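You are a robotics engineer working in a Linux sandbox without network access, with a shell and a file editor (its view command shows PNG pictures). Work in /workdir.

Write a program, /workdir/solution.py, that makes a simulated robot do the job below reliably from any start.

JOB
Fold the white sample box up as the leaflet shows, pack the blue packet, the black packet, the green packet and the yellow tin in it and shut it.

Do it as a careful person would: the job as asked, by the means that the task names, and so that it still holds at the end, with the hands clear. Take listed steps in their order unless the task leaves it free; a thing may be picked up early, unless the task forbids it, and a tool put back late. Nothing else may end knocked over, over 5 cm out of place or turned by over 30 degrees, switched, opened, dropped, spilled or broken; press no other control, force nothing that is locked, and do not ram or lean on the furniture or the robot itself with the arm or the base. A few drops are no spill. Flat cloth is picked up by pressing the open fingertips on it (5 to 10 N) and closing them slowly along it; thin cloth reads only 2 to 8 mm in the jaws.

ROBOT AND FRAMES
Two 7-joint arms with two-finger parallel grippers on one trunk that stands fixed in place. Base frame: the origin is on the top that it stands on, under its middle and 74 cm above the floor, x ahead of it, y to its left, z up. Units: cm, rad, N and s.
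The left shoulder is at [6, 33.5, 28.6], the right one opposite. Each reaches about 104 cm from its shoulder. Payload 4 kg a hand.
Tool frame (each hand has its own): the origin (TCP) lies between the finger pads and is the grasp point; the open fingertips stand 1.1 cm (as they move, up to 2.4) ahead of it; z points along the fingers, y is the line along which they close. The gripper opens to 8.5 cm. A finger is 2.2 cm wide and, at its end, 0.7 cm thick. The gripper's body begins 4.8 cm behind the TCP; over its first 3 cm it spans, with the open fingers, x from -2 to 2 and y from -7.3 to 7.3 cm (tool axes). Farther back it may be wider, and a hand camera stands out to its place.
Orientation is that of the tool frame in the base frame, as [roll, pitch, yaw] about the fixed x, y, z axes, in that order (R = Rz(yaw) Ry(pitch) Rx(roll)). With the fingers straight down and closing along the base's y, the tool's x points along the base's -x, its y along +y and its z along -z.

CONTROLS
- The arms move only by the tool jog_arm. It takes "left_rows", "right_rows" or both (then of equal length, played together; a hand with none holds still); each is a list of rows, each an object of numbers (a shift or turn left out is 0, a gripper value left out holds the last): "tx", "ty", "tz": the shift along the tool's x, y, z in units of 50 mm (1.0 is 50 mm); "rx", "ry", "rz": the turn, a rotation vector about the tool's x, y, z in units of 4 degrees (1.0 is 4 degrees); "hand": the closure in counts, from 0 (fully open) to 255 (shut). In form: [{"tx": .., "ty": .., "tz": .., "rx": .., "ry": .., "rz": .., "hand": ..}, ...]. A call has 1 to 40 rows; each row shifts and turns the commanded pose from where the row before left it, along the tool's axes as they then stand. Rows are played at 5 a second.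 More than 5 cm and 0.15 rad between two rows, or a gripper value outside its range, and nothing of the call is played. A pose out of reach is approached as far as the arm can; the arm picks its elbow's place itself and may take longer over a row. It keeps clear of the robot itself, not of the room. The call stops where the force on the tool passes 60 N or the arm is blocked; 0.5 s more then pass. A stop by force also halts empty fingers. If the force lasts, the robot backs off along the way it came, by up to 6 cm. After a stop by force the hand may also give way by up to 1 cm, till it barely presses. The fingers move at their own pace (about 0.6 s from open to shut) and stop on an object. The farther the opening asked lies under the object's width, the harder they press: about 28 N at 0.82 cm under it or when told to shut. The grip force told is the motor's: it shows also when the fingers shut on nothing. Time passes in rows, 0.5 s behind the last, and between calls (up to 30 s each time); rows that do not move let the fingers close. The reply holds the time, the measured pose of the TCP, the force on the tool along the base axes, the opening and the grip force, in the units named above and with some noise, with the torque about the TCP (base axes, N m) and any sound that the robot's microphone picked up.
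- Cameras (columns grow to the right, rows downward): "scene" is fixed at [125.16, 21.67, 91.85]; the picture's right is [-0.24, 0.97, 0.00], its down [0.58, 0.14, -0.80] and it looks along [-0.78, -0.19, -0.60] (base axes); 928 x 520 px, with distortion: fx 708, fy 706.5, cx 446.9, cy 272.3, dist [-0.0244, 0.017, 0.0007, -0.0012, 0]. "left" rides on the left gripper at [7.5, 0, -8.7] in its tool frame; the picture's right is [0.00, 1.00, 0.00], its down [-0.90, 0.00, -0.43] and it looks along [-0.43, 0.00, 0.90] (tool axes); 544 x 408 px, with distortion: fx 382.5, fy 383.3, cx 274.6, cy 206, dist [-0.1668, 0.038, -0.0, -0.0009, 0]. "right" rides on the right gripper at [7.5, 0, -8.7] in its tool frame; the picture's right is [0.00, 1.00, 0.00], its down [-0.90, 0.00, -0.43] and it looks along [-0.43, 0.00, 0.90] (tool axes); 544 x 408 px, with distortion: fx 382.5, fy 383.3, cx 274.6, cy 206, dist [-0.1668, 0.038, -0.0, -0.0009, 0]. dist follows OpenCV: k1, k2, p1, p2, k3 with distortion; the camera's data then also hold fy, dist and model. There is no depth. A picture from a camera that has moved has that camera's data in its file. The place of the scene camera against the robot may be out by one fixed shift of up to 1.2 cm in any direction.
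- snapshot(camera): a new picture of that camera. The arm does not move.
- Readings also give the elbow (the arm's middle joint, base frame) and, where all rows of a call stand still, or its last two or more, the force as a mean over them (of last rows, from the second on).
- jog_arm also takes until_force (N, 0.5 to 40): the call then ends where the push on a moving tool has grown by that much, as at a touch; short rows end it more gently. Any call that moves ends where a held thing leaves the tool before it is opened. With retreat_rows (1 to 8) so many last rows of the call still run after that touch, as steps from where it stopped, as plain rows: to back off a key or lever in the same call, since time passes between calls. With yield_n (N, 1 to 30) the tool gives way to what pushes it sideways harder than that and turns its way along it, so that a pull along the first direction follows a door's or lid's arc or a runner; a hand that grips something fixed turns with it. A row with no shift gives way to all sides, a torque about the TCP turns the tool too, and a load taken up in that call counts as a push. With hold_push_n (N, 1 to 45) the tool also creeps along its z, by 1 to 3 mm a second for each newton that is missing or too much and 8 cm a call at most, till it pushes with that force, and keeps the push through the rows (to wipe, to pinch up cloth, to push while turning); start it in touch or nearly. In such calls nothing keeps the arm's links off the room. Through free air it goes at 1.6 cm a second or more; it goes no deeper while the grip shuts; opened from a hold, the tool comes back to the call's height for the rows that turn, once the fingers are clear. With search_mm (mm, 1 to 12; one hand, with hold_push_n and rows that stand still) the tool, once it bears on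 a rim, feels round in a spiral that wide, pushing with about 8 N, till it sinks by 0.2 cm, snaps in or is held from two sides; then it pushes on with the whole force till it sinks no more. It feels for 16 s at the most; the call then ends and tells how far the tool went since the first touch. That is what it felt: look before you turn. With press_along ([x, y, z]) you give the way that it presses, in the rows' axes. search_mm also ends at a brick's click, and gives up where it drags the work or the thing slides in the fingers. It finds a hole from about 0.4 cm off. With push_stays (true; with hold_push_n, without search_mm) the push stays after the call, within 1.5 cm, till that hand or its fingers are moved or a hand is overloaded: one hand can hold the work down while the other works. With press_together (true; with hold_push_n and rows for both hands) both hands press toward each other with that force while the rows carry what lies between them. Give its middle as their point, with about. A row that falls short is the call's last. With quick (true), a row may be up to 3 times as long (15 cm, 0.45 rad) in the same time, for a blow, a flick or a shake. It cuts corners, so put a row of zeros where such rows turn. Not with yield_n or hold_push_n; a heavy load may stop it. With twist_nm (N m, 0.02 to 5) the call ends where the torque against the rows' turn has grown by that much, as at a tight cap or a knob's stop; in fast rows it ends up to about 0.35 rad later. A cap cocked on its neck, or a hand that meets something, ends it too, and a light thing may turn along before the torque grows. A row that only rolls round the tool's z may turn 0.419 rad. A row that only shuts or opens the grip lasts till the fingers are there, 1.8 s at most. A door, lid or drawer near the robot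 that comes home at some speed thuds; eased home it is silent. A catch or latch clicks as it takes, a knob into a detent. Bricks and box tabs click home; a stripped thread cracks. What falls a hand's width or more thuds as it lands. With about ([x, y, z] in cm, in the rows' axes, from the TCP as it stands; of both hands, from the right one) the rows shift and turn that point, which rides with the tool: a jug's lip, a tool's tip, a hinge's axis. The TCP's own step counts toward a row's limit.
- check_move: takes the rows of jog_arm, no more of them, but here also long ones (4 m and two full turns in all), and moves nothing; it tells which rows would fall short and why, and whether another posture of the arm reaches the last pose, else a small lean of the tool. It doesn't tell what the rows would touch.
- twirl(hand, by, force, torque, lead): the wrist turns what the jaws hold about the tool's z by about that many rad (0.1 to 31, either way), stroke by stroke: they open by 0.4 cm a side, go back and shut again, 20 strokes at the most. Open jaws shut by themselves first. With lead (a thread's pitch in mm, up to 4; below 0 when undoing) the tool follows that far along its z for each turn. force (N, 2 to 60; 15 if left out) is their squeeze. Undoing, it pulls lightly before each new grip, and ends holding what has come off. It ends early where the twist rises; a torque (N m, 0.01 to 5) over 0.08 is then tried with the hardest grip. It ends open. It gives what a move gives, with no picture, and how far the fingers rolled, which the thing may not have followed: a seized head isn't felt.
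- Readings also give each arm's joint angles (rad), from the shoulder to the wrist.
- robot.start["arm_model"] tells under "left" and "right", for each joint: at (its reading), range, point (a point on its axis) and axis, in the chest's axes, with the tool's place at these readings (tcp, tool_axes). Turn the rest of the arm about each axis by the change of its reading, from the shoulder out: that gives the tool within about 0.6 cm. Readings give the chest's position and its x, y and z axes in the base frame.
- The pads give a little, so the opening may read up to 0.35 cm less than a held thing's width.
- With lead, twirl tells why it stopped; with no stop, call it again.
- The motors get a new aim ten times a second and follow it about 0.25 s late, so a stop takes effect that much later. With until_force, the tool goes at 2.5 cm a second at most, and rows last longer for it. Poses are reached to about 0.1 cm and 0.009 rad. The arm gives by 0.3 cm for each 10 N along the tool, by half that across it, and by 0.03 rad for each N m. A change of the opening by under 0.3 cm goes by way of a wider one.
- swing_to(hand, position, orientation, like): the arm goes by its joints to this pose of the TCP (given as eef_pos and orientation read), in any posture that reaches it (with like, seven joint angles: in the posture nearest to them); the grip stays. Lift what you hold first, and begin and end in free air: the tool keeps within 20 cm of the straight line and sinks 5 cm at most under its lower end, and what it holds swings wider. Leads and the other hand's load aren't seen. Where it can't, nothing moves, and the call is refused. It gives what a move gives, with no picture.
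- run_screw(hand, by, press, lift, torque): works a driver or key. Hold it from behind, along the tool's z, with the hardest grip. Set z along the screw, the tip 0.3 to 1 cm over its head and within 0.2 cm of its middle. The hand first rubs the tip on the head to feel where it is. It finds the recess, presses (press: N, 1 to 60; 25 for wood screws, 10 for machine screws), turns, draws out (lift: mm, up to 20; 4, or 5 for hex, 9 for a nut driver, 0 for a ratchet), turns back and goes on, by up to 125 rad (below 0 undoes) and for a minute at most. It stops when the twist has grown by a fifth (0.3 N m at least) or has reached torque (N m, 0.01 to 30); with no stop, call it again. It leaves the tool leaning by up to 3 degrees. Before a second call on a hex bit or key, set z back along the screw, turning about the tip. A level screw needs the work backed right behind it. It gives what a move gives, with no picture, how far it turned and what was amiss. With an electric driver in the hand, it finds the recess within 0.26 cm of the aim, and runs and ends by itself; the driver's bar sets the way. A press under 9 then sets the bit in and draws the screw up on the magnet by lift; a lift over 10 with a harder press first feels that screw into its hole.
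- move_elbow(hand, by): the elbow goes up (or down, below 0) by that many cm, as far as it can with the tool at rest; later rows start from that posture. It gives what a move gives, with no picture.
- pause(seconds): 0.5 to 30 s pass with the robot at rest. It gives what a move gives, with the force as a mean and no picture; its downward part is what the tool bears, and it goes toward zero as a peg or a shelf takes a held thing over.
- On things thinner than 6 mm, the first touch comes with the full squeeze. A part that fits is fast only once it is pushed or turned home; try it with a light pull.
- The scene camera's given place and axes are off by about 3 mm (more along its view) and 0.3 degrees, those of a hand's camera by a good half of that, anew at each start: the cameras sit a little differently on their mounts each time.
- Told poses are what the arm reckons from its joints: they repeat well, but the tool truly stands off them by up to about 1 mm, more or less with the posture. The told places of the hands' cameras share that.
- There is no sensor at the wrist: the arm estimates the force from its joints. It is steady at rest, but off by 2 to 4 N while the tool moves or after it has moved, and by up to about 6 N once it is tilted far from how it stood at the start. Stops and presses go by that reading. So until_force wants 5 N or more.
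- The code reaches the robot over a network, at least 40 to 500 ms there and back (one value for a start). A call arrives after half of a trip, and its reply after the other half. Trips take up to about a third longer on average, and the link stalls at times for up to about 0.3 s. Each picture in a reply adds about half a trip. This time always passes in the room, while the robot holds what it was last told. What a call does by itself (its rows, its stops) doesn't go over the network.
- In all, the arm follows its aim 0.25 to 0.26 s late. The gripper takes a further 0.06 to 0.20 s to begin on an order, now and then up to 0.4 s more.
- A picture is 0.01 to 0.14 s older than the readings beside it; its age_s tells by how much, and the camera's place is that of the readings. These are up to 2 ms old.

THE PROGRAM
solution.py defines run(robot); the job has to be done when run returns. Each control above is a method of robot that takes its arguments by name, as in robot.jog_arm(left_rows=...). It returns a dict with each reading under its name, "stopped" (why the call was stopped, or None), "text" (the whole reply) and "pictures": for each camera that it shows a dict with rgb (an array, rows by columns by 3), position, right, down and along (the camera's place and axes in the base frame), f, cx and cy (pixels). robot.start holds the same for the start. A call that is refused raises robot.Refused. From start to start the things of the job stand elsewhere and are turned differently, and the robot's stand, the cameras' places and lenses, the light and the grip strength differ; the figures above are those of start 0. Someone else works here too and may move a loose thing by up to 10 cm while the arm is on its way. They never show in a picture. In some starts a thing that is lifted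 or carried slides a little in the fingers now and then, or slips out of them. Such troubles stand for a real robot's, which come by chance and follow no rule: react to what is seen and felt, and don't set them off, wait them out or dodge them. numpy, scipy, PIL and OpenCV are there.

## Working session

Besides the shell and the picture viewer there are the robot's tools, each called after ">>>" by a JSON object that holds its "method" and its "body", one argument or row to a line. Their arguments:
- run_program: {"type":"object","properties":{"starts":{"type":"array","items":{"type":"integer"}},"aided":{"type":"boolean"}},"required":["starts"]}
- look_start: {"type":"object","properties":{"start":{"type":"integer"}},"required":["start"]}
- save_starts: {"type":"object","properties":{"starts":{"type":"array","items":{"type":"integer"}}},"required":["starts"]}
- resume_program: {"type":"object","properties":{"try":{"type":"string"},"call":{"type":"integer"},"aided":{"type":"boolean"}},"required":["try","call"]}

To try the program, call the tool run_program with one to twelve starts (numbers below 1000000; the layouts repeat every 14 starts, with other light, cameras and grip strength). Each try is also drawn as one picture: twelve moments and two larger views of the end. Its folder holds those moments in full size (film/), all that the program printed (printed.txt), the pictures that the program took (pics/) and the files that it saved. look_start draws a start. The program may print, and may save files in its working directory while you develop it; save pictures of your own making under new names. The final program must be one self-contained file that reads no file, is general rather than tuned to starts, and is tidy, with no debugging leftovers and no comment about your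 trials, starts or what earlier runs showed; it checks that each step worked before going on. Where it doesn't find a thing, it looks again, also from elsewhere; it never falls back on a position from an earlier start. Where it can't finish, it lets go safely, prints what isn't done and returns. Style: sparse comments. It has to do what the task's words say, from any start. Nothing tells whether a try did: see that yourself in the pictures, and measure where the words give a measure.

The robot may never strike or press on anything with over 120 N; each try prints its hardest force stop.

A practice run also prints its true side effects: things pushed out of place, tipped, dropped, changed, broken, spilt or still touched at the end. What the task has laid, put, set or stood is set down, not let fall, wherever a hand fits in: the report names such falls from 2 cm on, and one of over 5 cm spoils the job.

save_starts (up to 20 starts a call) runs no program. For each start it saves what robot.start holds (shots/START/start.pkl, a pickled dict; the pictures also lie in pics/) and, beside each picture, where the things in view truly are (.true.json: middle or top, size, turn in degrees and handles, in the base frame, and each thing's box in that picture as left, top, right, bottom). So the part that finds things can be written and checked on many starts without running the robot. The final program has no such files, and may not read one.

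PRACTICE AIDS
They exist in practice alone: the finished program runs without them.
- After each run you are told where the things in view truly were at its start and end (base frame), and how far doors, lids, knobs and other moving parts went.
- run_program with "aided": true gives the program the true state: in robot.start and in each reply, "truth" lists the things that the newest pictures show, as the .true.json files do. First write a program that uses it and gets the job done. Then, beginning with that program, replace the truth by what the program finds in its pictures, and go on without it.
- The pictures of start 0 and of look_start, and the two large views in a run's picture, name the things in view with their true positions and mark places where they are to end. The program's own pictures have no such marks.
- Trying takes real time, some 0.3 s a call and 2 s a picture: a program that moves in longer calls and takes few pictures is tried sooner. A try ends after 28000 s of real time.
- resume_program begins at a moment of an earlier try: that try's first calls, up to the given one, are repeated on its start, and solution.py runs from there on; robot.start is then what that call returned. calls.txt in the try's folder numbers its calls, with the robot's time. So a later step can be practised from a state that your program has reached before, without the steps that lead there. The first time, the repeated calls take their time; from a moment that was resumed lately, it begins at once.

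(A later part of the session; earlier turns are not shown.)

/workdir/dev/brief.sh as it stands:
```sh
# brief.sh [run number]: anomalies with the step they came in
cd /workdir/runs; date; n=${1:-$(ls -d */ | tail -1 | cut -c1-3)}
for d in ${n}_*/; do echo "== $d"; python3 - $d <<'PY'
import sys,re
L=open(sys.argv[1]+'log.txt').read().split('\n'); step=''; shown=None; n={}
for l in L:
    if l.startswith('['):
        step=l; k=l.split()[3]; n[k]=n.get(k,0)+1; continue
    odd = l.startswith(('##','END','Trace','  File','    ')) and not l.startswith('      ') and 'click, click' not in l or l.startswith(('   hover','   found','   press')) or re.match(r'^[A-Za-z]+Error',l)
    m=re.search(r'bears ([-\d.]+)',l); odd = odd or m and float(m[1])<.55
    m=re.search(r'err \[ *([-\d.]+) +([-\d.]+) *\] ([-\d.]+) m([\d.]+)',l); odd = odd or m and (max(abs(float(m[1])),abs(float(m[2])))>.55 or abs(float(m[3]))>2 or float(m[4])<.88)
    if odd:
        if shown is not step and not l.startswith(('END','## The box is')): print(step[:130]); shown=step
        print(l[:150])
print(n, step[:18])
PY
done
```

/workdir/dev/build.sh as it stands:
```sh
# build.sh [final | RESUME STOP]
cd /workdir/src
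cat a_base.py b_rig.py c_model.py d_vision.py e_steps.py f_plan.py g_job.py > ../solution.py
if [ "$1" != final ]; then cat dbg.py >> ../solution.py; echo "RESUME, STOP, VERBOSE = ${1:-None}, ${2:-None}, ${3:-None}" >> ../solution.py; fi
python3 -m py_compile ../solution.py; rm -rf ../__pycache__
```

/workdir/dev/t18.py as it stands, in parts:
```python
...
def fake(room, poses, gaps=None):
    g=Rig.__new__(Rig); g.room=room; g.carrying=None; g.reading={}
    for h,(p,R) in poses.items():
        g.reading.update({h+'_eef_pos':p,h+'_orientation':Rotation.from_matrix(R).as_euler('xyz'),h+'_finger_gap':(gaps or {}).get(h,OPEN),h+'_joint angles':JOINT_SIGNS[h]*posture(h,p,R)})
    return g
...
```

```bash
cd /workdir; cat runs/050*/log.txt | cut -c1-220
```

```text
[-0.27 -0.12 -0.    2.03  0.08  0.97 -0.3 ] [ 0.39 -0.16 -0.59  2.04 -0.04  0.97 -0.18]
     swing 3 right [ 0.39 -0.16 -0.59  2.04 -0.04  0.97 -0.18]
[ 2.5   0.13 -2.92  2.04  0.16  0.99 -0.49] 17.3 [ 37.92 -40.01  29.88]
     swing 4 right [ 2.5   0.13 -2.92  2.04  0.16  0.99 -0.49]
[-0.25 -0.11 -0.05  2.03  0.1   0.98 -0.34] 25.4 [ 37.93 -40.04  29.84]
[-0.19  0.07 -0.    1.85  0.05  0.97 -0.21] [-0.2   0.07 -0.01  1.84  0.06  0.97 -0.24]
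     swing 6 right [-0.2   0.07 -0.01  1.84  0.06  0.97 -0.24]
[ 0.19  0.07 -0.43  1.85  0.11  0.97 -0.29] 35.2 [ 46.05 -39.96  29.97]
[ 0.19  0.07 -0.43  1.85  0.11  0.97 -0.29] 35.2 [ 46.05 -39.96  29.97]
```

```bash
cd /workdir; sh dev/build.sh; sed -i 's/g.room=room; g.carrying=None;/g.room=room; g.carrying=None; g.barred={h:np.zeros((0,7)) for h in HANDS};/' dev/t18.py; cd dev; time python3 t18.py | grep -v "^[0-9]* \["; cp o1.txt o2.txt; (timeout 3000 python3 t4.py 0 1 4 5 8 10 11 12 > o1.txt 2>&1 &)
```

```text
0 44 2.5744097204525502
2 44 2.5744097204525502
3 40 2.5786126783176675
4 45 2.5744097204525502
real	0m1.846s
user	0m1.804s
sys	0m0.095s
```

>>> {"method": "run_program", "body": {
  "starts": [11,12,112,113,116,117,120,122,123,124],
  "aided": true
}}

```text
start 11: the program ran to its end; ended at 1414 s after 499 calls; force stops 0; side effects: none; picture: runs/051_start11/film.png
truly, at the start (base frame, cm): white sample box middle [19.9, -7.7, 0.2], turned -161.0 degrees; blue packet middle [28.6, 16.1, 1.0], turned 104.0 degrees; white sample box inside top [19.9, -7.9, 0.3], turned -161.0 degrees; black packet middle [27.9, 28.1, 0.9], turned -35.0 degrees; green packet middle [1.5, 24.2, 1.0], turned -175.0 degrees; yellow tin middle [17.9, 22.7, 0.9], turned 78.0 degrees; white sample box left side middle [30.5, -4.1, 0.2], turned to 0.0 degrees (shut 90.0, open 0.0); white sample box left front ear middle [27.2, 5.6, 0.2], turned to -0.0 degrees (shut 90.0, open 0.0); white sample box left back ear middle [33.8, -13.8, 0.2], turned to 0.0 degrees (shut 90.0, open 0.0); white sample box front wall middle [16.6, 2.0, 0.2], turned to -0.0 degrees (shut 90.0, open 0.0); white sample box wall top middle [15.7, 4.7, 0.2], turned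 to -0.0 degrees (shut 90.0, open 0.0); white sample box back wall middle [23.2, -17.4, 0.2], turned to -0.0 degrees (shut 90.0, open 0.0); white sample box inner wall middle [14.8, 7.4, 0.2], turned to -0.0 degrees (shut 90.0, open 0.0); white sample box left lid wing middle [36.0, -23.6, 0.2], turned to 0.0 degrees (shut 90.0, open 0.0); white sample box lid middle [26.3, -26.6, 0.2], turned to -0.0 degrees (shut 90.0, open 0.0); white sample box right side middle [9.3, -11.3, 0.2], turned to -0.0 degrees (shut 90.0, open 0.0)
truly, at the end (base frame, cm): white sample box middle [28.3, -32.9, 0.2], turned -2.0 degrees; blue packet middle [24.7, -35.2, 1.3], turned -92.0 degrees; white sample box inside top [28.3, -32.8, 0.3], turned -2.0 degrees; black packet middle [31.4, -29.6, 1.2], turned 88.0 degrees; green packet middle [6.5, 28.7, 1.0], turned -168.0 degrees; yellow tin middle [17.9, 22.7, 0.9], turned 78.0 degrees; white sample box wall top middle [28.1, -40.3, 5.3], turned to 80.6 degrees (shut 90.0, open 0.0); white sample box right side middle [37.0, -33.2, 2.7], turned to 88.8 degrees (shut 90.0, open 0.0); white sample box inner wall middle [28.1, -39.9, 2.9], turned to 98.5 degrees (shut 90.0, open 0.0); white sample box front wall middle [28.1, -40.6, 2.7], turned to 89.5 degrees (shut 90.0, open 0.0); white sample box right back ear middle [34.4, -25.5, 2.8], turned to 84.6 degrees (shut 90.0, open 0.0); white sample box left side middle [19.6, -32.6, 2.7], turned to 88.8 degrees (shut 90.0, open 0.0); white sample box left back ear middle [22.7, -25.1, 2.8], turned to 83.4 degrees (shut 90.0, open 0.0); white sample box back wall middle [28.7, -22.7, 0.2], turned to 0.0 degrees (shut 90.0, open 0.0); white sample box right lid wing middle [37.0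, -13.0, 2.1], turned to 95.7 degrees (shut 90.0, open 0.0)
truly, parts that move: white sample box left side turns from 90 (shut) to 0 (open) degrees: 0 at the start, 0 to 147.1 on the way, 88.8 at the end; white sample box left front ear turns from 90 (shut) to 0 (open) degrees: -0 at the start, -28.7 to 152.9 on the way, 89.6 at the end; white sample box left back ear turns from 90 (shut) to 0 (open) degrees: 0 at the start, -28.6 to 151.1 on the way, 83.4 at the end; white sample box front wall turns from 90 (shut) to 0 (open) degrees: -0 at the start, -0.3 to 90.6 on the way, 89.5 at the end; white sample box wall top turns from 90 (shut) to 0 (open) degrees: -0 at the start, -1 to 80.8 on the way, 80.6 at the end; white sample box back wall turns from 90 (shut) to 0 (open) degrees: -0 at the start, -0.2 to 3.2 on the way, 0 at the end; white sample box inner wall turns from 90 (shut) to 0 (open) degrees: -0 at the start, -0 to 115.2 on the way, 98.5 at the end; white sample box left lid wing turns from 90 (shut) to 0 (open) degrees: 0 at the start, 0 to 167.9 on the way, 95.4 at the end

start 12: the program ran to its end; ended at 1613 s after 540 calls; force stops 0; side effects: none; picture: runs/051_start12/film.png
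truly, at the start (base frame, cm): white sample box middle [10.7, -12.7, 0.2], turned 142.0 degrees; blue packet middle [33.4, -12.9, 1.0], turned -136.0 degrees; white sample box inside top [10.6, -12.8, 0.3], turned 142.0 degrees; black packet middle [12.2, 11.3, 0.9], turned -162.0 degrees; green packet middle [26.6, 7.0, 1.0], turned -69.0 degrees; yellow tin middle [35.1, -2.1, 0.9], turned 135.0 degrees; white sample box inner wall middle [20.5, -0.1, 0.2], turned to -0.0 degrees (shut 90.0, open 0.0); white sample box wall top middle [18.8, -2.3, 0.2], turned to -0.0 degrees (shut 90.0, open 0.0); white sample box left front ear middle [25.9, -11.4, 0.2], turned to -0.0 degrees (shut 90.0, open 0.0); white sample box front wall middle [17.0, -4.6, 0.2], turned to -0.0 degrees (shut 90.0, open 0.0)
truly, at the end (base frame, cm): white sample box middle [32.3, -15.1, 0.2], turned -8.0 degrees; blue packet middle [28.4, -17.0, 1.3], turned -98.0 degrees; white sample box inside top [32.3, -14.9, 0.3], turned -8.0 degrees; black packet middle [36.4, -11.8, 1.2], turned 82.0 degrees; green packet middle [34.7, -19.0, 1.3], turned 81.0 degrees; yellow tin middle [30.6, -10.0, 1.2], turned 37.0 degrees; white sample box wall top middle [31.3, -22.3, 5.4], turned to 71.7 degrees (shut 90.0, open 0.0); white sample box right front ear middle [37.0, -23.1, 2.8], turned to 89.6 degrees (shut 90.0, open 0.0); white sample box front wall middle [31.3, -22.7, 2.7], turned to 89.8 degrees (shut 90.0, open 0.0); white sample box inner wall middle [31.4, -22.0, 2.9], turned to 107.1 degrees (shut 90.0, open 0.0); white sample box lid flap middle [35.7, 10.6, 9.9], turned to 56.1 degrees (shut 90.0, open 0.0); white sample box left front ear middle [25.6, -21.6, 2.8], turned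 to 89.6 degrees (shut 90.0, open 0.0); white sample box right side middle [40.9, -16.2, 2.7], turned to 88.5 degrees (shut 90.0, open 0.0)
truly, parts that move: white sample box inner wall turns from 90 (shut) to 0 (open) degrees: -0 at the start, -0 to 117.4 on the way, 107.1 at the end; white sample box wall top turns from 90 (shut) to 0 (open) degrees: -0 at the start, -1.3 to 78.5 on the way, 71.7 at the end; white sample box left front ear turns from 90 (shut) to 0 (open) degrees: -0 at the start, -26.6 to 152.6 on the way, 89.6 at the end; white sample box front wall turns from 90 (shut) to 0 (open) degrees: -0 at the start, -0.1 to 90.5 on the way, 89.8 at the end; white sample box left side turns from 90 (shut) to 0 (open) degrees: 0 at the start, 0 to 145.9 on the way, 88.5 at the end; white sample box left back ear turns from 90 (shut) to 0 (open) degrees: 0 at the start, -26.5 to 151.8 on the way, 84.9 at the end; white sample box back wall turns from 90 (shut) to 0 (open) degrees: -0 at the start, -0.4 to 24.7 on the way, 23.5 at the end; white sample box lid turns from 90 (shut) to 0 (open) degrees: -0 at the start, -3.4 to 11.4 on the way, -0.2 at the end

start 112: the program ran to its end; ended at 1527 s after 538 calls; force stops 0; side effects: none; picture: runs/051_start112/film.png
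truly, at the start (base frame, cm): white sample box middle [17.6, -13.6, 0.2], turned 115.0 degrees; blue packet middle [28.2, 15.9, 1.0], turned -103.0 degrees; white sample box inside top [17.4, -13.7, 0.3], turned 115.0 degrees; black packet middle [39.5, 23.5, 0.9], turned 2.0 degrees; green packet middle [36.0, 2.6, 1.0], turned 130.0 degrees; yellow tin middle [47.4, 7.4, 0.9], turned -61.0 degrees; white sample box left front ear middle [31.6, -19.5, 0.2], turned to -0.0 degrees (shut 90.0, open 0.0); white sample box inner wall middle [32.1, -6.9, 0.2], turned to -0.0 degrees (shut 90.0, open 0.0); white sample box wall top middle [29.5, -8.1, 0.2], turned to -0.0 degrees (shut 90.0, open 0.0); white sample box front wall middle [26.9, -9.3, 0.2], turned to -0.0 degrees (shut 90.0, open 0.0); white sample box left side middle [22.3, -23.8, 0.2], turned to 0.0 degrees (shut 90.0, open 0.0); white sample box right front ear middle [22.2, 0.9, 0.2], turned to -0.0 degrees (shut 90.0, open 0.0)
truly, at the end (base frame, cm): white sample box middle [45.1, 9.0, 0.2], turned 167.0 degrees; blue packet middle [49.8, 11.2, 1.3], turned -105.0 degrees; white sample box wall top middle [46.8, 16.1, 5.3], turned to 75.9 degrees (shut 90.0, open 0.0); white sample box lid flap middle [46.6, 15.3, 5.0], turned to 91.7 degrees (shut 90.0, open 0.0); white sample box front wall middle [46.9, 16.5, 2.7], turned to 89.6 degrees (shut 90.0, open 0.0); white sample box inner wall middle [46.7, 15.8, 2.9], turned to 103.1 degrees (shut 90.0, open 0.0)
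truly, parts that move: white sample box left front ear turns from 90 (shut) to 0 (open) degrees: -0 at the start, -27.9 to 155.9 on the way, 89.6 at the end; white sample box inner wall turns from 90 (shut) to 0 (open) degrees: -0 at the start, -0 to 120.4 on the way, 103.1 at the end; white sample box wall top turns from 90 (shut) to 0 (open) degrees: -0 at the start, -0.5 to 79.8 on the way, 75.9 at the end; white sample box front wall turns from 90 (shut) to 0 (open) degrees: -0 at the start, -0.1 to 90.6 on the way, 89.6 at the end; white sample box left side turns from 90 (shut) to 0 (open) degrees: 0 at the start, 0 to 146.7 on the way, 89 at the end; white sample box right front ear turns from 90 (shut) to 0 (open) degrees: -0 at the start, -27.9 to 154.8 on the way, 89.6 at the end; white sample box left back ear turns from 90 (shut) to 0 (open) degrees: 0 at the start, -27.9 to 154.2 on the way, 89.4 at the end; white sample box right side turns from 90 (shut) to 0 (open) degrees: -0 at the start, -0 to 146.9 on the way, 89 at the end

start 113: the program ran to its end; ended at 1494 s after 525 calls; force stops 0; side effects: none; picture: runs/051_start113/film.png
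truly, at the start (base frame, cm): white sample box middle [17.0, -4.1, 0.2], turned -160.0 degrees; blue packet middle [24.3, 20.4, 1.0], turned 63.0 degrees; white sample box inside top [17.1, -4.2, 0.3], turned -160.0 degrees; black packet middle [17.2, 39.5, 0.9], turned 168.0 degrees; green packet middle [8.2, 20.2, 1.0], turned -164.0 degrees; yellow tin middle [17.1, 29.1, 0.9], turned 103.0 degrees; white sample box left side middle [27.5, -0.2, 0.2], turned to -0.0 degrees (shut 90.0, open 0.0); white sample box left front ear middle [23.9, 9.4, 0.2], turned to -0.0 degrees (shut 90.0, open 0.0); white sample box left back ear middle [31.1, -9.7, 0.2], turned to 0.0 degrees (shut 90.0, open 0.0); white sample box front wall middle [13.5, 5.5, 0.2], turned to -0.0 degrees (shut 90.0, open 0.0); white sample box left lid wing middle [33.6, -19.5, 0.2], turned to -0.0 degrees (shut 90.0, open 0.0); white sample box back wall middle [20.6, -13.7, 0.2], turned to -0.0 degrees (shut 90.0, open 0.0); white sample box wall top middle [12.4, 8.2, 0.2], turned to -0.0 degrees (shut 90.0, open 0.0); white sample box inner wall middle [11.4, 10.9, 0.2], turned to -0.0 degrees (shut 90.0, open 0.0); white sample box lid middle [24.0, -22.7, 0.2], turned to -0.0 degrees (shut 90.0, open 0.0)
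truly, at the end (base frame, cm): white sample box middle [22.9, -2.0, 0.2], turned -24.0 degrees; blue packet middle [18.9, -3.1, 1.3], turned 66.0 degrees; white sample box inside top [23.0, -1.9, 0.3], turned -24.0 degrees; black packet middle [27.6, -0.4, 1.2], turned 66.0 degrees; green packet middle [24.1, -6.5, 1.3], turned -115.0 degrees; yellow tin middle [22.3, 3.0, 1.2], turned 168.0 degrees; white sample box lid flap middle [33.2, 21.5, 10.1], turned to 56.4 degrees (shut 90.0, open 0.0); white sample box left lid wing middle [22.9, 18.0, 7.1], turned to 95.1 degrees (shut 90.0, open 0.0); white sample box right lid wing middle [37.6, 11.6, 7.1], turned to 94.0 degrees (shut 90.0, open 0.0); white sample box lid middle [30.5, 15.3, 5.2], turned to -0.2 degrees (shut 90.0, open 0.0)
truly, parts that move: white sample box left side turns from 90 (shut) to 0 (open) degrees: -0 at the start, -0 to 146.7 on the way, 88.8 at the end; white sample box left front ear turns from 90 (shut) to 0 (open) degrees: -0 at the start, -27.9 to 156.3 on the way, 89.6 at the end; white sample box left back ear turns from 90 (shut) to 0 (open) degrees: 0 at the start, -27.9 to 154.4 on the way, 86.1 at the end; white sample box front wall turns from 90 (shut) to 0 (open) degrees: -0 at the start, -0.1 to 90.7 on the way, 89.7 at the end; white sample box left lid wing turns from 90 (shut) to 0 (open) degrees: -0 at the start, -0 to 168.2 on the way, 95.1 at the end; white sample box back wall turns from 90 (shut) to 0 (open) degrees: -0 at the start, -0.8 to 24.2 on the way, 24.2 at the end; white sample box wall top turns from 90 (shut) to 0 (open) degrees: -0 at the start, -0.1 to 81.3 on the way, 73.1 at the end; white sample box inner wall turns from 90 (shut) to 0 (open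) degrees: -0 at the start, -0.1 to 122 on the way, 105.8 at the end

start 116: the program did not end by itself; ended at 158 s after 65 calls; force stops 0; side effects: none; picture: runs/051_start116/film.png
truly, at the start (base frame, cm): white sample box middle [23.4, -28.4, 0.2], turned 43.0 degrees; blue packet middle [43.9, -49.1, 1.0], turned -65.0 degrees; white sample box inside top [23.3, -28.2, 0.3], turned 43.0 degrees; black packet middle [36.5, -51.3, 0.9], turned -43.0 degrees; green packet middle [45.0, -19.1, 1.0], turned 74.0 degrees; yellow tin middle [25.6, -57.4, 0.9], turned 0.0 degrees; leaflet middle [27.0, 8.3, 13.3], turned -55.0 degrees; white sample box right side middle [31.6, -20.7, 0.2], turned to -0.0 degrees (shut 90.0, open 0.0); white sample box right back ear middle [24.5, -13.3, 0.2], turned to 0.0 degrees (shut 90.0, open 0.0); white sample box right front ear middle [38.6, -28.1, 0.2], turned to -0.0 degrees (shut 90.0, open 0.0); white sample box right lid wing middle [16.9, -6.7, 0.2], turned to 0.0 degrees (shut 90.0, open 0.0); white sample box left front ear middle [22.3, -43.5, 0.2], turned to -0.0 degrees (shut 90.0, open 0.0); white sample box back wall middle [16.4, -20.9, 0.2], turned to -0.0 degrees (shut 90.0, open 0.0)
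truly, at the end (base frame, cm): white sample box middle [21.9, -30.2, 0.2], turned 44.0 degrees; blue packet middle [43.9, -49.1, 1.0], turned -65.0 degrees; white sample box inside top [21.8, -30.0, 0.3], turned 44.0 degrees; black packet middle [36.5, -51.3, 0.9], turned -43.0 degrees; green packet middle [45.0, -19.1, 1.0], turned 74.0 degrees; yellow tin middle [25.6, -57.4, 0.9], turned 0.0 degrees; white sample box right side middle [28.3, -24.1, 2.7], turned to 85.5 degrees (shut 90.0, open 0.0); white sample box right front ear middle [35.8, -31.0, 2.6], turned to -13.5 degrees (shut 90.0, open 0.0); white sample box right back ear middle [21.8, -16.3, 2.6], turned to -13.5 degrees (shut 90.0, open 0.0); white sample box front wall middle [28.9, -37.6, 0.2], turned to 0.1 degrees (shut 90.0, open 0.0); white sample box wall top middle [30.9, -39.7, 0.2], turned to -0.0 degrees (shut 90.0, open 0.0); white sample box back wall middle [14.8, -22.8, 0.2], turned to 0.0 degrees (shut 90.0, open 0.0); leaflet middle [27.0, 8.3, 13.3], turned -55.0 degrees; white sample box inner wall middle [32.9, -41.7, 0.2], turned to -0.0 degrees (shut 90.0, open 0.0); white sample box left side middle [13.8, -37.9, 0.2], turned to 0.3 degrees (shut 90.0, open 0.0); white sample box left front ear middle [20.8, -45.3, 0.2], turned to 0.0 degrees (shut 90.0, open 0.0)
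truly, parts that move: white sample box right side turns from 90 (shut) to 0 (open) degrees: -0 at the start, -0 to 147.7 on the way, 85.5 at the end; white sample box right back ear turns from 90 (shut) to 0 (open) degrees: 0 at the start, -31.3 to 0.3 on the way, -13.5 at the end; white sample box right front ear turns from 90 (shut) to 0 (open) degrees: -0 at the start, -31.4 to -0 on the way, -13.5 at the end; white sample box right lid wing turns from 90 (shut) to 0 (open) degrees: 0 at the start, 0 to 0 on the way, 0 at the end; white sample box left front ear turns from 90 (shut) to 0 (open) degrees: -0 at the start, -0 to -0 on the way, 0 at the end; white sample box back wall turns from 90 (shut) to 0 (open) degrees: -0 at the start, -0 to 0.1 on the way, 0 at the end; white sample box inner wall turns from 90 (shut) to 0 (open) degrees: -0 at the start, -0 to -0 on the way, -0 at the end; white sample box wall top turns from 90 (shut) to 0 (open) degrees: -0 at the start, -0 to -0 on the way, -0 at the end

start 117: the program ran to its end; ended at 1374 s after 440 calls; force stops 4, the hardest at 68 N; side effects: none; picture: runs/051_start117/film.png
truly, at the start (base frame, cm): white sample box middle [13.4, -16.3, 0.2], turned 33.0 degrees; blue packet middle [28.7, -50.5, 1.0], turned 32.0 degrees; white sample box inside top [13.4, -16.1, 0.3], turned 33.0 degrees; black packet middle [31.7, -34.6, 0.9], turned -74.0 degrees; green packet middle [39.3, -39.4, 1.0], turned -49.0 degrees; white sample box right front ear middle [28.4, -18.8, 0.2], turned to -0.0 degrees (shut 90.0, open 0.0); leaflet middle [26.4, 8.5, 13.3], turned -49.0 degrees; white sample box inner wall middle [22.1, -29.6, 0.2], turned to -0.0 degrees (shut 90.0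, open 0.0); white sample box wall top middle [20.6, -27.3, 0.2], turned to -0.0 degrees (shut 90.0, open 0.0); white sample box front wall middle [19.0, -24.8, 0.2], turned to -0.0 degrees (shut 90.0, open 0.0); white sample box right side middle [22.9, -10.2, 0.2], turned to -0.0 degrees (shut 90.0, open 0.0)
truly, at the end (base frame, cm): white sample box middle [39.5, -34.2, 0.2], turned 85.0 degrees; blue packet middle [12.0, -4.0, 1.0], turned 0.0 degrees; white sample box inside top [39.4, -34.2, 0.3], turned 85.0 degrees; black packet middle [11.1, -21.8, 0.9], turned -143.0 degrees; green packet middle [28.0, -58.1, 1.0], turned -120.0 degrees; yellow tin middle [12.1, -11.9, 0.9], turned -178.0 degrees; white sample box inner wall middle [47.9, -35.0, 6.0], turned to 47.6 degrees (shut 90.0, open 0.0); white sample box wall top middle [50.2, -35.2, 4.5], turned to 52.6 degrees (shut 90.0, open 0.0); white sample box left side middle [38.7, -43.0, 2.7], turned to 86.1 degrees (shut 90.0, open 0.0); white sample box left front ear middle [46.5, -40.8, 2.9], turned to 85.9 degrees (shut 90.0, open 0.0); white sample box left back ear middle [31.4, -39.4, 2.9], turned to 84.9 degrees (shut 90.0, open 0.0); white sample box front wall middle [48.7, -35.1, 2.2], turned to 51.5 degrees (shut 90.0, open 0.0); white sample box right front ear middle [47.5, -29.0, 2.9], turned to 88.1 degrees (shut 90.0, open 0.0); white sample box right back ear middle [32.5, -27.5, 2.9], turned to 84.4 degrees (shut 90.0, open 0.0); white sample box right side middle [40.4, -25.4, 2.7], turned to 86.0 degrees (shut 90.0, open 0.0); white sample box back wall middle [29.3, -33.2, 0.3], turned to 2.1 degrees (shut 90.0, open 0.0)
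truly, parts that move: white sample box right front ear turns from 90 (shut) to 0 (open) degrees: -0 at the start, -27.9 to 157 on the way, 88.1 at the end; white sample box inner wall turns from 90 (shut) to 0 (open) degrees: -0 at the start, -0 to 83.4 on the way, 47.6 at the end; white sample box wall top turns from 90 (shut) to 0 (open) degrees: -0 at the start, -0.5 to 94.8 on the way, 52.6 at the end; white sample box front wall turns from 90 (shut) to 0 (open) degrees: -0 at the start, -0.1 to 90.6 on the way, 51.5 at the end; white sample box right side turns from 90 (shut) to 0 (open) degrees: -0 at the start, -0 to 146.8 on the way, 86 at the end; white sample box right lid wing turns from 90 (shut) to 0 (open) degrees: 0 at the start, 0 to 5.9 on the way, 5.9 at the end; white sample box right back ear turns from 90 (shut) to 0 (open) degrees: 0 at the start, -27.9 to 153.9 on the way, 84.4 at the end; white sample box back wall turns from 90 (shut) to 0 (open) degrees: -0 at the start, -0.7 to 5.1 on the way, 2.1 at the end

start 120: the program ran to its end; ended at 1226 s after 440 calls; force stops 0; side effects: none; picture: runs/051_start120/film.png
truly, at the start (base frame, cm): white sample box middle [23.9, 0.4, 0.2], turned 161.0 degrees; blue packet middle [46.9, 22.1, 1.0], turned -132.0 degrees; white sample box inside top [23.8, 0.2, 0.3], turned 161.0 degrees; black packet middle [39.3, 15.0, 0.9], turned 98.0 degrees; green packet middle [23.9, 27.3, 1.0], turned -176.0 degrees; yellow tin middle [41.2, 29.8, 0.9], turned 13.0 degrees; white sample box left side middle [34.5, -3.3, 0.2], turned to 0.0 degrees (shut 90.0, open 0.0); white sample box left front ear middle [37.8, 6.4, 0.2], turned to -0.0 degrees (shut 90.0, open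 0.0); white sample box left back ear middle [31.1, -12.9, 0.2], turned to 0.0 degrees (shut 90.0, open 0.0); white sample box front wall middle [27.2, 10.1, 0.2], turned to -0.0 degrees (shut 90.0, open 0.0); white sample box wall top middle [28.1, 12.8, 0.2], turned to -0.0 degrees (shut 90.0, open 0.0); white sample box inner wall middle [29.1, 15.5, 0.2], turned to -0.0 degrees (shut 90.0, open 0.0); white sample box back wall middle [20.5, -9.3, 0.2], turned to -0.0 degrees (shut 90.0, open 0.0); white sample box left lid wing middle [26.9, -22.0, 0.2], turned to 0.0 degrees (shut 90.0, open 0.0); white sample box right side middle [13.3, 4.1, 0.2], turned to -0.0 degrees (shut 90.0, open 0.0); white sample box right front ear middle [16.6, 13.7, 0.2], turned to -0.0 degrees (shut 90.0, open 0.0)
truly, at the end (base frame, cm): white sample box middle [41.6, 12.8, 0.2], turned 174.0 degrees; white sample box wall top middle [42.4, 20.1, 5.4], turned to 74.1 degrees (shut 90.0, open 0.0); white sample box front wall middle [42.4, 20.5, 2.7], turned to 89.7 degrees (shut 90.0, open 0.0); white sample box inner wall middle [42.4, 19.8, 2.9], turned to 104.8 degrees (shut 90.0, open 0.0); white sample box lid flap middle [42.3, 19.4, 3.0], turned to 88.0 degrees (shut 90.0, open 0.0); white sample box lid middle [41.5, 12.2, 5.2], turned to 92.0 degrees (shut 90.0, open 0.0); white sample box right lid wing middle [33.6, 13.4, 3.2], turned to 94.3 degrees (shut 90.0, open 0.0); white sample box right side middle [33.0, 13.8, 2.7], turned to 89.3 degrees (shut 90.0, open 0.0)
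truly, parts that move: white sample box left side turns from 90 (shut) to 0 (open) degrees: 0 at the start, 0 to 146 on the way, 89.3 at the end; white sample box left front ear turns from 90 (shut) to 0 (open) degrees: -0 at the start, -26.9 to 155 on the way, 89.6 at the end; white sample box left back ear turns from 90 (shut) to 0 (open) degrees: 0 at the start, -26.9 to 156.2 on the way, 89.5 at the end; white sample box front wall turns from 90 (shut) to 0 (open) degrees: -0 at the start, -0.1 to 90.9 on the way, 89.7 at the end; white sample box wall top turns from 90 (shut) to 0 (open) degrees: -0 at the start, -0 to 78.6 on the way, 74.1 at the end; white sample box inner wall turns from 90 (shut) to 0 (open) degrees: -0 at the start, -0 to 123.4 on the way, 104.8 at the end; white sample box back wall turns from 90 (shut) to 0 (open) degrees: -0 at the start, -0.9 to 90.5 on the way, 88.7 at the end; white sample box left lid wing turns from 90 (shut) to 0 (open) degrees: 0 at the start, 0 to 170.3 on the way, 95.1 at the end

start 122: the program ran to its end; ended at 1135 s after 422 calls; force stops 0; side effects: none; picture: runs/051_start122/film.png
truly, at the start (base frame, cm): white sample box middle [12.2, -15.3, 0.2], turned 145.0 degrees; blue packet middle [39.7, 2.4, 1.0], turned 106.0 degrees; white sample box inside top [12.1, -15.4, 0.3], turned 145.0 degrees; black packet middle [4.1, 10.5, 0.9], turned -104.0 degrees; green packet middle [32.0, 9.2, 1.0], turned 93.0 degrees; yellow tin middle [26.0, 16.2, 0.9], turned 25.0 degrees; white sample box left front ear middle [27.2, -13.4, 0.2], turned to -0.0 degrees (shut 90.0, open 0.0); white sample box left side middle [21.3, -21.8, 0.2], turned to 0.0 degrees (shut 90.0, open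 0.0); white sample box inner wall middle [21.4, -2.3, 0.2], turned to -0.0 degrees (shut 90.0, open 0.0); white sample box front wall middle [18.1, -6.9, 0.2], turned to -0.0 degrees (shut 90.0, open 0.0); white sample box wall top middle [19.7, -4.6, 0.2], turned to -0.0 degrees (shut 90.0, open 0.0)
truly, at the end (base frame, cm): white sample box middle [34.3, 8.5, 0.2], turned -3.0 degrees; white sample box back wall middle [34.7, 16.2, 2.7], turned to 89.0 degrees (shut 90.0, open 0.0)
truly, parts that move: white sample box left front ear turns from 90 (shut) to 0 (open) degrees: -0 at the start, -27.4 to 150.7 on the way, 89.6 at the end; white sample box left side turns from 90 (shut) to 0 (open) degrees: 0 at the start, 0 to 146.2 on the way, 89.3 at the end; white sample box inner wall turns from 90 (shut) to 0 (open) degrees: -0 at the start, -0.1 to 122.9 on the way, 101 at the end; white sample box front wall turns from 90 (shut) to 0 (open) degrees: -0 at the start, -0.1 to 91.9 on the way, 89.6 at the end; white sample box wall top turns from 90 (shut) to 0 (open) degrees: -0 at the start, -0.1 to 81.7 on the way, 78 at the end; white sample box left back ear turns from 90 (shut) to 0 (open) degrees: 0 at the start, -27.4 to 153.3 on the way, 89.5 at the end; white sample box back wall turns from 90 (shut) to 0 (open) degrees: -0 at the start, -1 to 90.5 on the way, 89 at the end; white sample box right side turns from 90 (shut) to 0 (open) degrees: -0 at the start, -0 to 147 on the way, 89.3 at the end

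start 123: the program ran to its end; ended at 944 s after 332 calls; force stops 1, the hardest at 65 N; side effects: none; picture: runs/051_start123/film.png
truly, at the start (base frame, cm): white sample box middle [19.9, -7.7, 0.2], turned -161.0 degrees; blue packet middle [28.6, 16.1, 1.0], turned 104.0 degrees; white sample box inside top [19.9, -7.9, 0.3], turned -161.0 degrees; black packet middle [27.9, 28.1, 0.9], turned -35.0 degrees; green packet middle [1.5, 24.2, 1.0], turned -175.0 degrees; yellow tin middle [17.9, 22.7, 0.9], turned 78.0 degrees; white sample box left side middle [30.5, -4.1, 0.2], turned to 0.0 degrees (shut 90.0, open 0.0); white sample box left front ear middle [27.2, 5.6, 0.2], turned to -0.0 degrees (shut 90.0, open 0.0); white sample box left back ear middle [33.8, -13.8, 0.2], turned to 0.0 degrees (shut 90.0, open 0.0); white sample box front wall middle [16.6, 2.0, 0.2], turned to -0.0 degrees (shut 90.0, open 0.0); white sample box wall top middle [15.7, 4.7, 0.2], turned to -0.0 degrees (shut 90.0, open 0.0); white sample box inner wall middle [14.8, 7.4, 0.2], turned to -0.0 degrees (shut 90.0, open 0.0); white sample box back wall middle [23.2, -17.4, 0.2], turned to -0.0 degrees (shut 90.0, open 0.0); white sample box left lid wing middle [36.0, -23.6, 0.2], turned to 0.0 degrees (shut 90.0, open 0.0); white sample box right side middle [9.3, -11.3, 0.2], turned to -0.0 degrees (shut 90.0, open 0.0); white sample box right front ear middle [6.0, -1.6, 0.2], turned to -0.0 degrees (shut 90.0, open 0.0)
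truly, at the end (base frame, cm): white sample box middle [27.2, -23.8, 0.2], turned 51.0 degrees; blue packet middle [28.6, 16.1, 1.0], turned 104.0 degrees; white sample box inside top [27.0, -23.7, 0.3], turned 51.0 degrees; black packet middle [27.9, 28.1, 0.9], turned -35.0 degrees; yellow tin middle [17.9, 22.7, 0.9], turned 78.0 degrees; white sample box inner wall middle [35.1, -30.2, 6.7], turned to 41.2 degrees (shut 90.0, open 0.0); white sample box wall top middle [36.0, -30.9, 4.1], turned to 31.9 degrees (shut 90.0, open 0.0); white sample box left front ear middle [29.4, -33.2, 2.9], turned to 85.1 degrees (shut 90.0, open 0.0); white sample box front wall middle [34.6, -29.7, 2.0], turned to 45.2 degrees (shut 90.0, open 0.0); white sample box right front ear middle [36.8, -23.9, 2.9], turned to 85.6 degrees (shut 90.0, open 0.0); white sample box left side middle [21.6, -30.8, 2.7], turned to 85.3 degrees (shut 90.0, open 0.0); white sample box right side middle [32.7, -16.9, 2.7], turned to 85.1 degrees (shut 90.0, open 0.0); white sample box left back ear middle [17.2, -23.7, 2.9], turned to 78.4 degrees (shut 90.0, open 0.0)
truly, parts that move: white sample box left side turns from 90 (shut) to 0 (open) degrees: 0 at the start, 0 to 147.1 on the way, 85.3 at the end; white sample box left front ear turns from 90 (shut) to 0 (open) degrees: -0 at the start, -28.7 to 153.1 on the way, 85.1 at the end; white sample box left back ear turns from 90 (shut) to 0 (open) degrees: 0 at the start, -28.6 to 154.6 on the way, 78.4 at the end; white sample box front wall turns from 90 (shut) to 0 (open) degrees: -0 at the start, -0.1 to 90.7 on the way, 45.2 at the end; white sample box wall top turns from 90 (shut) to 0 (open) degrees: -0 at the start, -0 to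 59.2 on the way, 31.9 at the end; white sample box inner wall turns from 90 (shut) to 0 (open) degrees: -0 at the start, -0 to 75.1 on the way, 41.2 at the end; white sample box back wall turns from 90 (shut) to 0 (open) degrees: -0 at the start, -1.9 to 3.8 on the way, -0 at the end; white sample box left lid wing turns from 90 (shut) to 0 (open) degrees: 0 at the start, 0 to 1.1 on the way, 1.1 at the end

start 124: the program ran to its end; ended at 1284 s after 449 calls; force stops 0; side effects: none; picture: runs/051_start124/film.png
truly, at the start (base frame, cm): white sample box middle [10.7, -12.7, 0.2], turned 142.0 degrees; blue packet middle [33.4, -12.9, 1.0], turned -136.0 degrees; white sample box inside top [10.6, -12.8, 0.3], turned 142.0 degrees; black packet middle [12.2, 11.3, 0.9], turned -162.0 degrees; green packet middle [26.6, 7.0, 1.0], turned -69.0 degrees; yellow tin middle [35.1, -2.1, 0.9], turned 135.0 degrees; white sample box inner wall middle [20.5, -0.1, 0.2], turned to -0.0 degrees (shut 90.0, open 0.0); white sample box left front ear middle [25.9, -11.4, 0.2], turned to -0.0 degrees (shut 90.0, open 0.0); white sample box wall top middle [18.8, -2.3, 0.2], turned to -0.0 degrees (shut 90.0, open 0.0)
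truly, at the end (base frame, cm): white sample box middle [37.8, 2.6, 0.2], turned -175.0 degrees; white sample box wall top middle [37.2, 9.9, 5.3], turned to 84.0 degrees (shut 90.0, open 0.0)
truly, parts that move: white sample box inner wall turns from 90 (shut) to 0 (open) degrees: -0 at the start, -0 to 101.3 on the way, 95.1 at the end; white sample box left front ear turns from 90 (shut) to 0 (open) degrees: -0 at the start, -27.8 to 155.3 on the way, 89.6 at the end; white sample box wall top turns from 90 (shut) to 0 (open) degrees: -0 at the start, -0 to 96.1 on the way, 84 at the end; white sample box left side turns from 90 (shut) to 0 (open) degrees: 0 at the start, 0 to 146.3 on the way, 89.3 at the end; white sample box left back ear turns from 90 (shut) to 0 (open) degrees: 0 at the start, -27.7 to 154.2 on the way, 89.6 at the end; white sample box front wall turns from 90 (shut) to 0 (open) degrees: -0 at the start, -0.1 to 90.6 on the way, 89.5 at the end; white sample box back wall turns from 90 (shut) to 0 (open) degrees: -0 at the start, -0.2 to 90.5 on the way, 89.4 at the end; white sample box lid turns from 90 (shut) to 0 (open) degrees: -0 at the start, -0.4 to 91.7 on the way, 91.7 at the end
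```

```bash
cd /workdir; sh dev/brief.sh | grep -v "^   found\|hover False\|FOLD lid"; diff dev/o1.txt dev/o2.txt | grep -c "^<"; grep -c MOVE dev/o1.txt dev/o2.txt; grep -i "error\|trouble\|no place" dev/o1.txt
```

```text
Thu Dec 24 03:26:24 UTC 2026
== 051_start11/
[305 918s 1034r] PARK green packet right db6.5 [  1.  25. 186.] -> [ 12.  12. 180.] err [-0.35  0.35]
## Setback: the green packet is not between the fingers
[318 955s 1057r] PARK green packet left db6.5 [  1.  25. 186.] -> [ 12.  12. 210.] err [0.35 0.15]
## Setback: the green packet is not between the fingers
[334 999s 1089r] PARK green packet left db6.5 [  1.  25. 186.] -> [ 12.  12. 210.] err [-0.75 -0.05]
## Setback: the green packet is not between the fingers
[350 1053s 1126r] PARK green packet right db6.5 [  1.  25. 186.] -> [ 12.  12. 180.] err [-5.35 -4.15]
## Setback: the green packet is not to be found
[410 1199s 1251r] PARK green packet right db6.5 [  1.  25. 186.] -> [ 12.  12. 180.] err [-5.35 -4.15]
     >> 411 jog_arm right hand out of reach, approached as far as the arm can: row 18 (row 18: the arm would meet the other arm; short by 0.6 cm and 0
     >> 412 jog_arm right hand out of reach, approached as far as the arm can: row 2 (row 2: the arm would meet the other arm; short by 0.4 cm and 0.0
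     >> 415 jog_arm right hand out of reach, approached as far as the arm can: row 2 (row 2: the arm would meet the other arm; short by 2.4 cm and 0.0
     >> 416 jog_arm right hand out of reach, approached as far as the arm can: row 2 (row 2: the arm would meet the other arm; short by 2.4 cm and 0.0
     >> 417 jog_arm right hand out of reach, approached as far as the arm can: row 1 (row 1: the arm would meet the other arm; short by 2.7 cm and 0.0
     swing 423 right [ 2.3   0.22 -2.21  1.72  0.17  1.55 -0.34]
[449 1292s 1322r] PARK green packet right db6.5 [ 19. -62.  82.] -> [ 28. -54.  60.] err [ 12.1 -91. ]
## Setback: the green packet is not to be found
## Stopped, as the green packet is not to be found. Not done: green packet, yellow tin, back, lid
END 1416r fw=90 iw=98 lbe=83 lfe=90 llwng=95 ls=89 lf=62 rbe=85 rfe=90 rlwng=96 rs=89 wt=81
{'survey': 1, 'FOLD': 11, 'SLIDE': 4, 'PACK': 2, 'PARK': 6} [449 1292s 1322r] 
== 051_start112/
[112 377s 621r] FOLD e++ left 0 0
[129 414s 663r] FOLD e+- left 0 13
   look at [ 29.6  -7.6 115. ] err [0.15 0.13] 0.0 m0.87 n1 e+-=-2 | lbe=-12 lfe=86 ls=84 rbe=86 rfe=85 rs=86
## Setback: the fold stands at only -2 degrees
[154 475s 717r] FOLD e+- left 1 13
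   look at [ 29.8  -7.6 115.4] err [ 0.07 -0.08] 0.4 m0.87 n1 e+-=-2 | lbe=-12 lfe=86 ls=84 rbe=86 rfe=90 rs=86
## Setback: the fold stands at only -2 degrees
[180 538s 782r] FOLD e+- left 0 14
   look at [ 29.6  -7.7 115. ] err [0.09 0.17] 0.0 m0.87 n1 e+-=-2 | lbe=-12 lfe=86 ls=84 rbe=86 rfe=91 rs=86
## Setback: the fold stands at only -2 degrees
[351 1025s 1288r] FOLD flap left 0 8
   look at [ 42.2   9.4 126.2] err [ 0.11 -1.08] 0.2 m0.90 n1 flap=26 | fw=90 iw=99 llwng=96 lf=63 rlwng=95 wt=80
## Setback: the fold stands at only 26 degrees
   look at [ 42.1   9.2 126.1] err [ 0.03 -0.84] 0.1 m0.91 n2 flap=27 | fw=90 iw=99 llwng=96 lf=63 rlwng=95 wt=80
[377 1088s 1335r] FOLD flap left 0 13
[386 1119s 1356r] FOLD flap left 0 13
   look at [ 42.6   9.8 126.3] err [ 0.18 -1.59] 0.3 m0.89 n1 flap=26 | fw=90 iw=99 llwng=96 lf=70 rlwng=95 wt=80
## Setback: the fold stands at only 26 degrees
[409 1177s 1397r] FOLD flap left 0 14
   look at [ 42.    8.8 125.7] err [-0.18 -0.56] -0.3 m0.97 n1 flap=62 | fw=90 iw=99 llwng=96 lf=72 rlwng=95 wt=80
[427 1234s 1433r] PACK blue packet right db0.0 [28. 16. 76.] -> [ 46.   8. 396.] err [-0.1   0.05]
     >> 434 jog_arm stopped in row 14 (right hand): the force on the tool changed by as much as was asked
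## The box is folded, packed and shut.
END 1751r bw=87 fw=90 iw=103 lbe=89 lfe=90 llwng=96 ls=89 l=86 lf=92 rbe=89 rfe=90 rlwng=95 rs=89 wt=76
{'survey': 1, 'FOLD': 19, 'PARK': 2, 'SLIDE': 4, 'PACK': 4} [500 1422s 1639r] 
== 051_start113/
[358 1051s 1157r] PACK green packet right db0.5 [ 22. -46. 150.] -> [ 24. -19. 267.] err [ 0.1 -0.2]
     >> 366 jog_arm stopped in row 14 (right hand): the force on the tool changed by as much as was asked
[371 1085s 1186r] PACK yellow tin right db0.5 [17. 29.  0.] -> [ 19. -11. 177.] err [-0.1 -0.1]
## Setback: the yellow tin is not between the fingers
[385 1119s 1211r] PACK yellow tin right db0.5 [17. 29.  0.] -> [ 18. -11.  87.] err [6.1 6.4]
[389 1135s 1221r] PACK yellow tin right db0.5 [11. 23.  0.] -> [ 18. -11.  87.] err [-0.1  0.2]
     >> 391 jog_arm right hand out of reach, approached as far as the arm can: row 10 (row 10: the arm would meet the other arm; short by 0.2 cm and 0
     >> 393 jog_arm right hand out of reach, approached as far as the arm can: row 2 (row 2: the arm would meet the other arm; short by 1.0 cm and 0.1
[417 1212s 1279r] FOLD back left 1 0
## Setback: the fold stands at only 1 degrees
[439 1276s 1337r] FOLD back left 1 1
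[444 1290s 1345r] FOLD back left 1 1
## Setback: the flap is not between the fingers
[463 1332s 1377r] FOLD back left 1 0
## Setback: the fold stands at only 1 degrees
[486 1394s 1430r] FOLD back left 1 1
## Setback: the flap is not between the fingers
[507 1442s 1488r] FOLD back left 1 0
## Setback: the fold stands at only 2 degrees
## Stopped, as the fold stands at only 2 degrees. Not done: back, lid
END 1554r bw=24 fw=90 iw=105 lbe=86 lfe=90 llwng=95 ls=89 lf=56 rbe=87 rfe=90 rlwng=94 rs=89 wt=73
{'survey': 1, 'FOLD': 17, 'PARK': 2, 'SLIDE': 7, 'PACK': 6} [507 1442s 1488r] 
== 051_start116/
{'survey': 1, 'SLIDE': 1, 'FOLD': 1} [45 105s 234r] FOL
== 051_start117/
[45 128s 284r] FOLD s+ left 0 23
     >> 47 jog_arm left hand out of reach, approached as far as the arm can: row 24 (row 24: the arm would meet the other arm; short by 2.4 cm and 0.0
[132 400s 567r] FOLD e-- right 1 0
[155 466s 624r] FOLD e+- right 1 10
[298 949s 1170r] FOLD front right 1 2
     >> 320 jog_arm stopped in row 10 (right hand): the force on the tool passed its limit at 65 N (the readings are from after the stop)
## Setback: the right hand stopped: stopped in row 10 (right hand): the force on the tool passed its limit at 65 
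[332 1054s 1275r] PARK black packet left db0.5 [ 12. -22.  60.] -> [ 44. -16.  30.] err [ 0.9 -0.3]
[336 1071s 1289r] PARK black packet left db0.5 [ 11. -22.  39.] -> [ 44. -16.  30.] err [ 0.  -0.2]
## Setback: the black packet slipped out
[350 1110s 1316r] FOLD front right 1 2
     >> 372 jog_arm stopped in row 12 (right hand): the force on the tool passed its limit at 65 N (the readings are from after the stop)
## Setback: the right hand stopped: stopped in row 12 (right hand): the force on the tool passed its limit at 65 
[384 1210s 1398r] FOLD front right 1 2
     >> 402 jog_arm stopped in row 10 (right hand): the force on the tool passed its limit at 68 N (the readings are from after the stop)
## Setback: the right hand stopped: stopped in row 10 (right hand): the force on the tool passed its limit at 68 
[416 1305s 1475r] FOLD front right 1 2
     >> 432 jog_arm stopped in row 8 (right hand): the force on the tool passed its limit at 61 N (the readings are from after the stop)
## Setback: the right hand stopped: stopped in row 8 (right hand): the force on the tool passed its limit at 61 N
## Stopped, as the right hand stopped: stopped in row 8 (right hand): the force on the tool passed its limit at 6
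END 1560r bw=3 fw=52 iw=48 lbe=85 lfe=86 ls=86 l=1 rbe=84 rfe=88 rlwng=1 rs=86 wt=53
{'survey': 1, 'SLIDE': 8, 'FOLD': 13, 'PARK': 7} [416 1305s 1475r] 
== 051_start12/
[37 119s 239r] PARK black packet right db0.0 [12. 12. 18.] -> [46. -2.  0.] err [-0.05  0.25]
## Setback: the black packet is not between the fingers
[218 692s 893r] FOLD e-- left 0 21
     >> 219 jog_arm left hand out of reach, approached as far as the arm can: row 11 (row 11: the arm would meet the other arm; short by 0.4 cm and 0.
[268 825s 1010r] PARK blue packet right db1.0 [46. -4.  0.] -> [  2. -46. 240.] err [ 1.1 -3.7]
[434 1331s 1438r] FOLD back left 1 0
   look at [ 32.  -14.7  -7.4] err [-0.32  0.63] 0.6 m0.98 n1 back=0 | bw=23 fw=90 iw=101 llwng=96 lf=57 rlwng=97 wt=76
## Setback: the fold stands at only 0 degrees
[457 1396s 1504r] FOLD back left 1 1
[461 1408s 1519r] FOLD back left 1 1
## Setback: the flap is not between the fingers
[480 1449s 1569r] FOLD back left 1 0
## Setback: the fold stands at only -1 degrees
[502 1513s 1647r] FOLD back left 1 1
## Setback: the flap is not between the fingers
[522 1558s 1698r] FOLD back left 1 0
   look at [ 32.2 -14.5  -6.6] err [-0.18  0.56] 1.4 m0.97 n1 back=-1 | bw=24 fw=90 iw=106 llwng=96 lf=56 rlwng=97 wt=72
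## Setback: the fold stands at only -1 degrees
## Stopped, as the fold stands at only -1 degrees. Not done: back, lid
END 1743r bw=24 fw=90 iw=106 lbe=85 lfe=90 llwng=96 ls=88 lf=56 rbe=87 rfe=90 rlwng=97 rs=88 wt=72
{'survey': 1, 'PARK': 9, 'SLIDE': 6, 'FOLD': 18, 'PACK': 4} [522 1558s 1698r] 
== 051_start120/
[29 83s 198r] PARK black packet left db0.0 [39. 15. 98.] -> [54. 14.  0.] err [0.05 0.1 ]
## Setback: the black packet is not between the fingers
## The box is folded, packed and shut.
END 1426r bw=89 fw=90 iw=105 lbe=90 lfe=90 llwng=95 ls=89 l=92 lf=88 rbe=90 rfe=90 rlwng=94 rs=89 wt=74
{'survey': 1, 'FOLD': 15, 'PARK': 3, 'SLIDE': 6, 'PACK': 4} [406 1136s 1350r] 
== 051_start122/
[113 329s 452r] FOLD e-- left 0 21
   press right F [ 2.  2. 35.] miss [-0.   -0.04 -0.13]
[187 521s 681r] FOLD inner left 0 0
   settle 0.32 bears 0.51
[232 639s 816r] FOLD w- left 0 1
   look at [ 36.5   1.6 125.6] err [ 0.25 -0.57] -0.4 m1.00 n1 w-=102 | fw=90 iw=97 llwng=97 wt=82
[338 919s 1056r] PACK green packet right db2.0 [14.  8.  0.] -> [ 21.  -6. 297.] err [0.5 0.2]
     >> 345 jog_arm stopped in row 14 (right hand): the force on the tool changed by as much as was asked
## The box is folded, packed and shut.
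END 1261r bw=89 fw=90 iw=101 lbe=90 lfe=90 llwng=97 ls=89 l=91 lf=89 rbe=90 rfe=90 rlwng=94 rs=89 wt=78
{'survey': 1, 'SLIDE': 5, 'PARK': 3, 'FOLD': 13, 'PACK': 4} [387 1040s 1167r] 
== 051_start123/
[176 500s 634r] FOLD front right 0 0
## Setback: the right hand stopped: stopped in row 2 (right hand): the held thing left the tool; the commanded po
     >> 203 jog_arm heard: thud
   look at [ 33.2 -23.1  69.6] err [0.93 1.06] 3.6 m0.86 n2 front=77 | bw=-2 iw=38 llwng=1 l=9 lf=1 wt=6
[208 588s 747r] SLIDE left [-9.  0.  5.] 0.0 to [ 27.2 -23.1  49.6] 4
   look at [ 27.9 -23.7  48.9] err [-0.1 -0.5] -1.1 m0.78 n3 | 
[221 635s 796r] FOLD front right 0 1
   look at [ 28.6 -23.7  50.8] err [ 0.3 -1. ] 0.8 m0.77 n3 | 
[233 682s 848r] FOLD front right 0 1
     >> 253 jog_arm stopped in row 10 (right hand): the force on the tool passed its limit at 65 N (the readings are from after the stop)
## Setback: the right hand stopped: stopped in row 10 (right hand): the force on the tool passed its limit at 65 
     >> 257 jog_arm left hand out of reach, approached as far as the arm can: row 6 (row 6: the arm would meet the other arm; short by 0.7 cm and 0.0 
   look at [ 26.2 -23.   50.7] err [0.11 1.3 ] -0.3 m0.92 n2 front=18 | bw=-2 fw=46 iw=41 llwng=1 l=9 lf=1 wt=32
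[265 780s 928r] FOLD front right 0 0
## Setback: the inner wall is not between the fingers
   look at [ 26.4 -22.9  50.4] err [0.11 1.13] -0.6 m0.91 n2 front=18 | fw=46 iw=41 llwng=1 l=9 lf=1 wt=32
[290 841s 971r] FOLD front right 0 0
## Setback: the inner wall is not between the fingers
   look at [ 26.4 -23.   50.7] err [0.02 1.03] -0.3 m0.91 n2 front=18 | fw=46 iw=41 llwng=1 l=9 lf=1 wt=32
[314 899s 1014r] FOLD front right 0 1
## Setback: the inner wall is not between the fingers
## Stopped, as the inner wall is not between the fingers. Not done: front, ('wing', -1), ('wing', 1), flap, blue 
END 1047r fw=46 iw=41 lbe=84 lfe=85 llwng=1 ls=85 l=9 lf=1 rbe=40 rfe=86 rs=85 wt=32
{'survey': 1, 'FOLD': 13, 'SLIDE': 3} [314 899s 1014r] F
== 051_start124/
[39 106s 250r] PARK yellow tin right db0.5 [35. -2.  0.] -> [  4.  12. 330.] err [ 0.1  -0.05]
     >> 46 jog_arm stopped in row 15 (right hand): the force on the tool changed by as much as was asked
## The box is folded, packed and shut.
END 1420r bw=89 fw=90 iw=95 lbe=90 lfe=90 llwng=95 ls=89 l=92 lf=88 rbe=90 rfe=90 rlwng=94 rs=89 wt=84
{'survey': 1, 'PARK': 5, 'SLIDE': 6, 'FOLD': 14, 'PACK': 4} [416 1195s 1347r] 
16
dev/o1.txt:16
dev/o2.txt:35
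```

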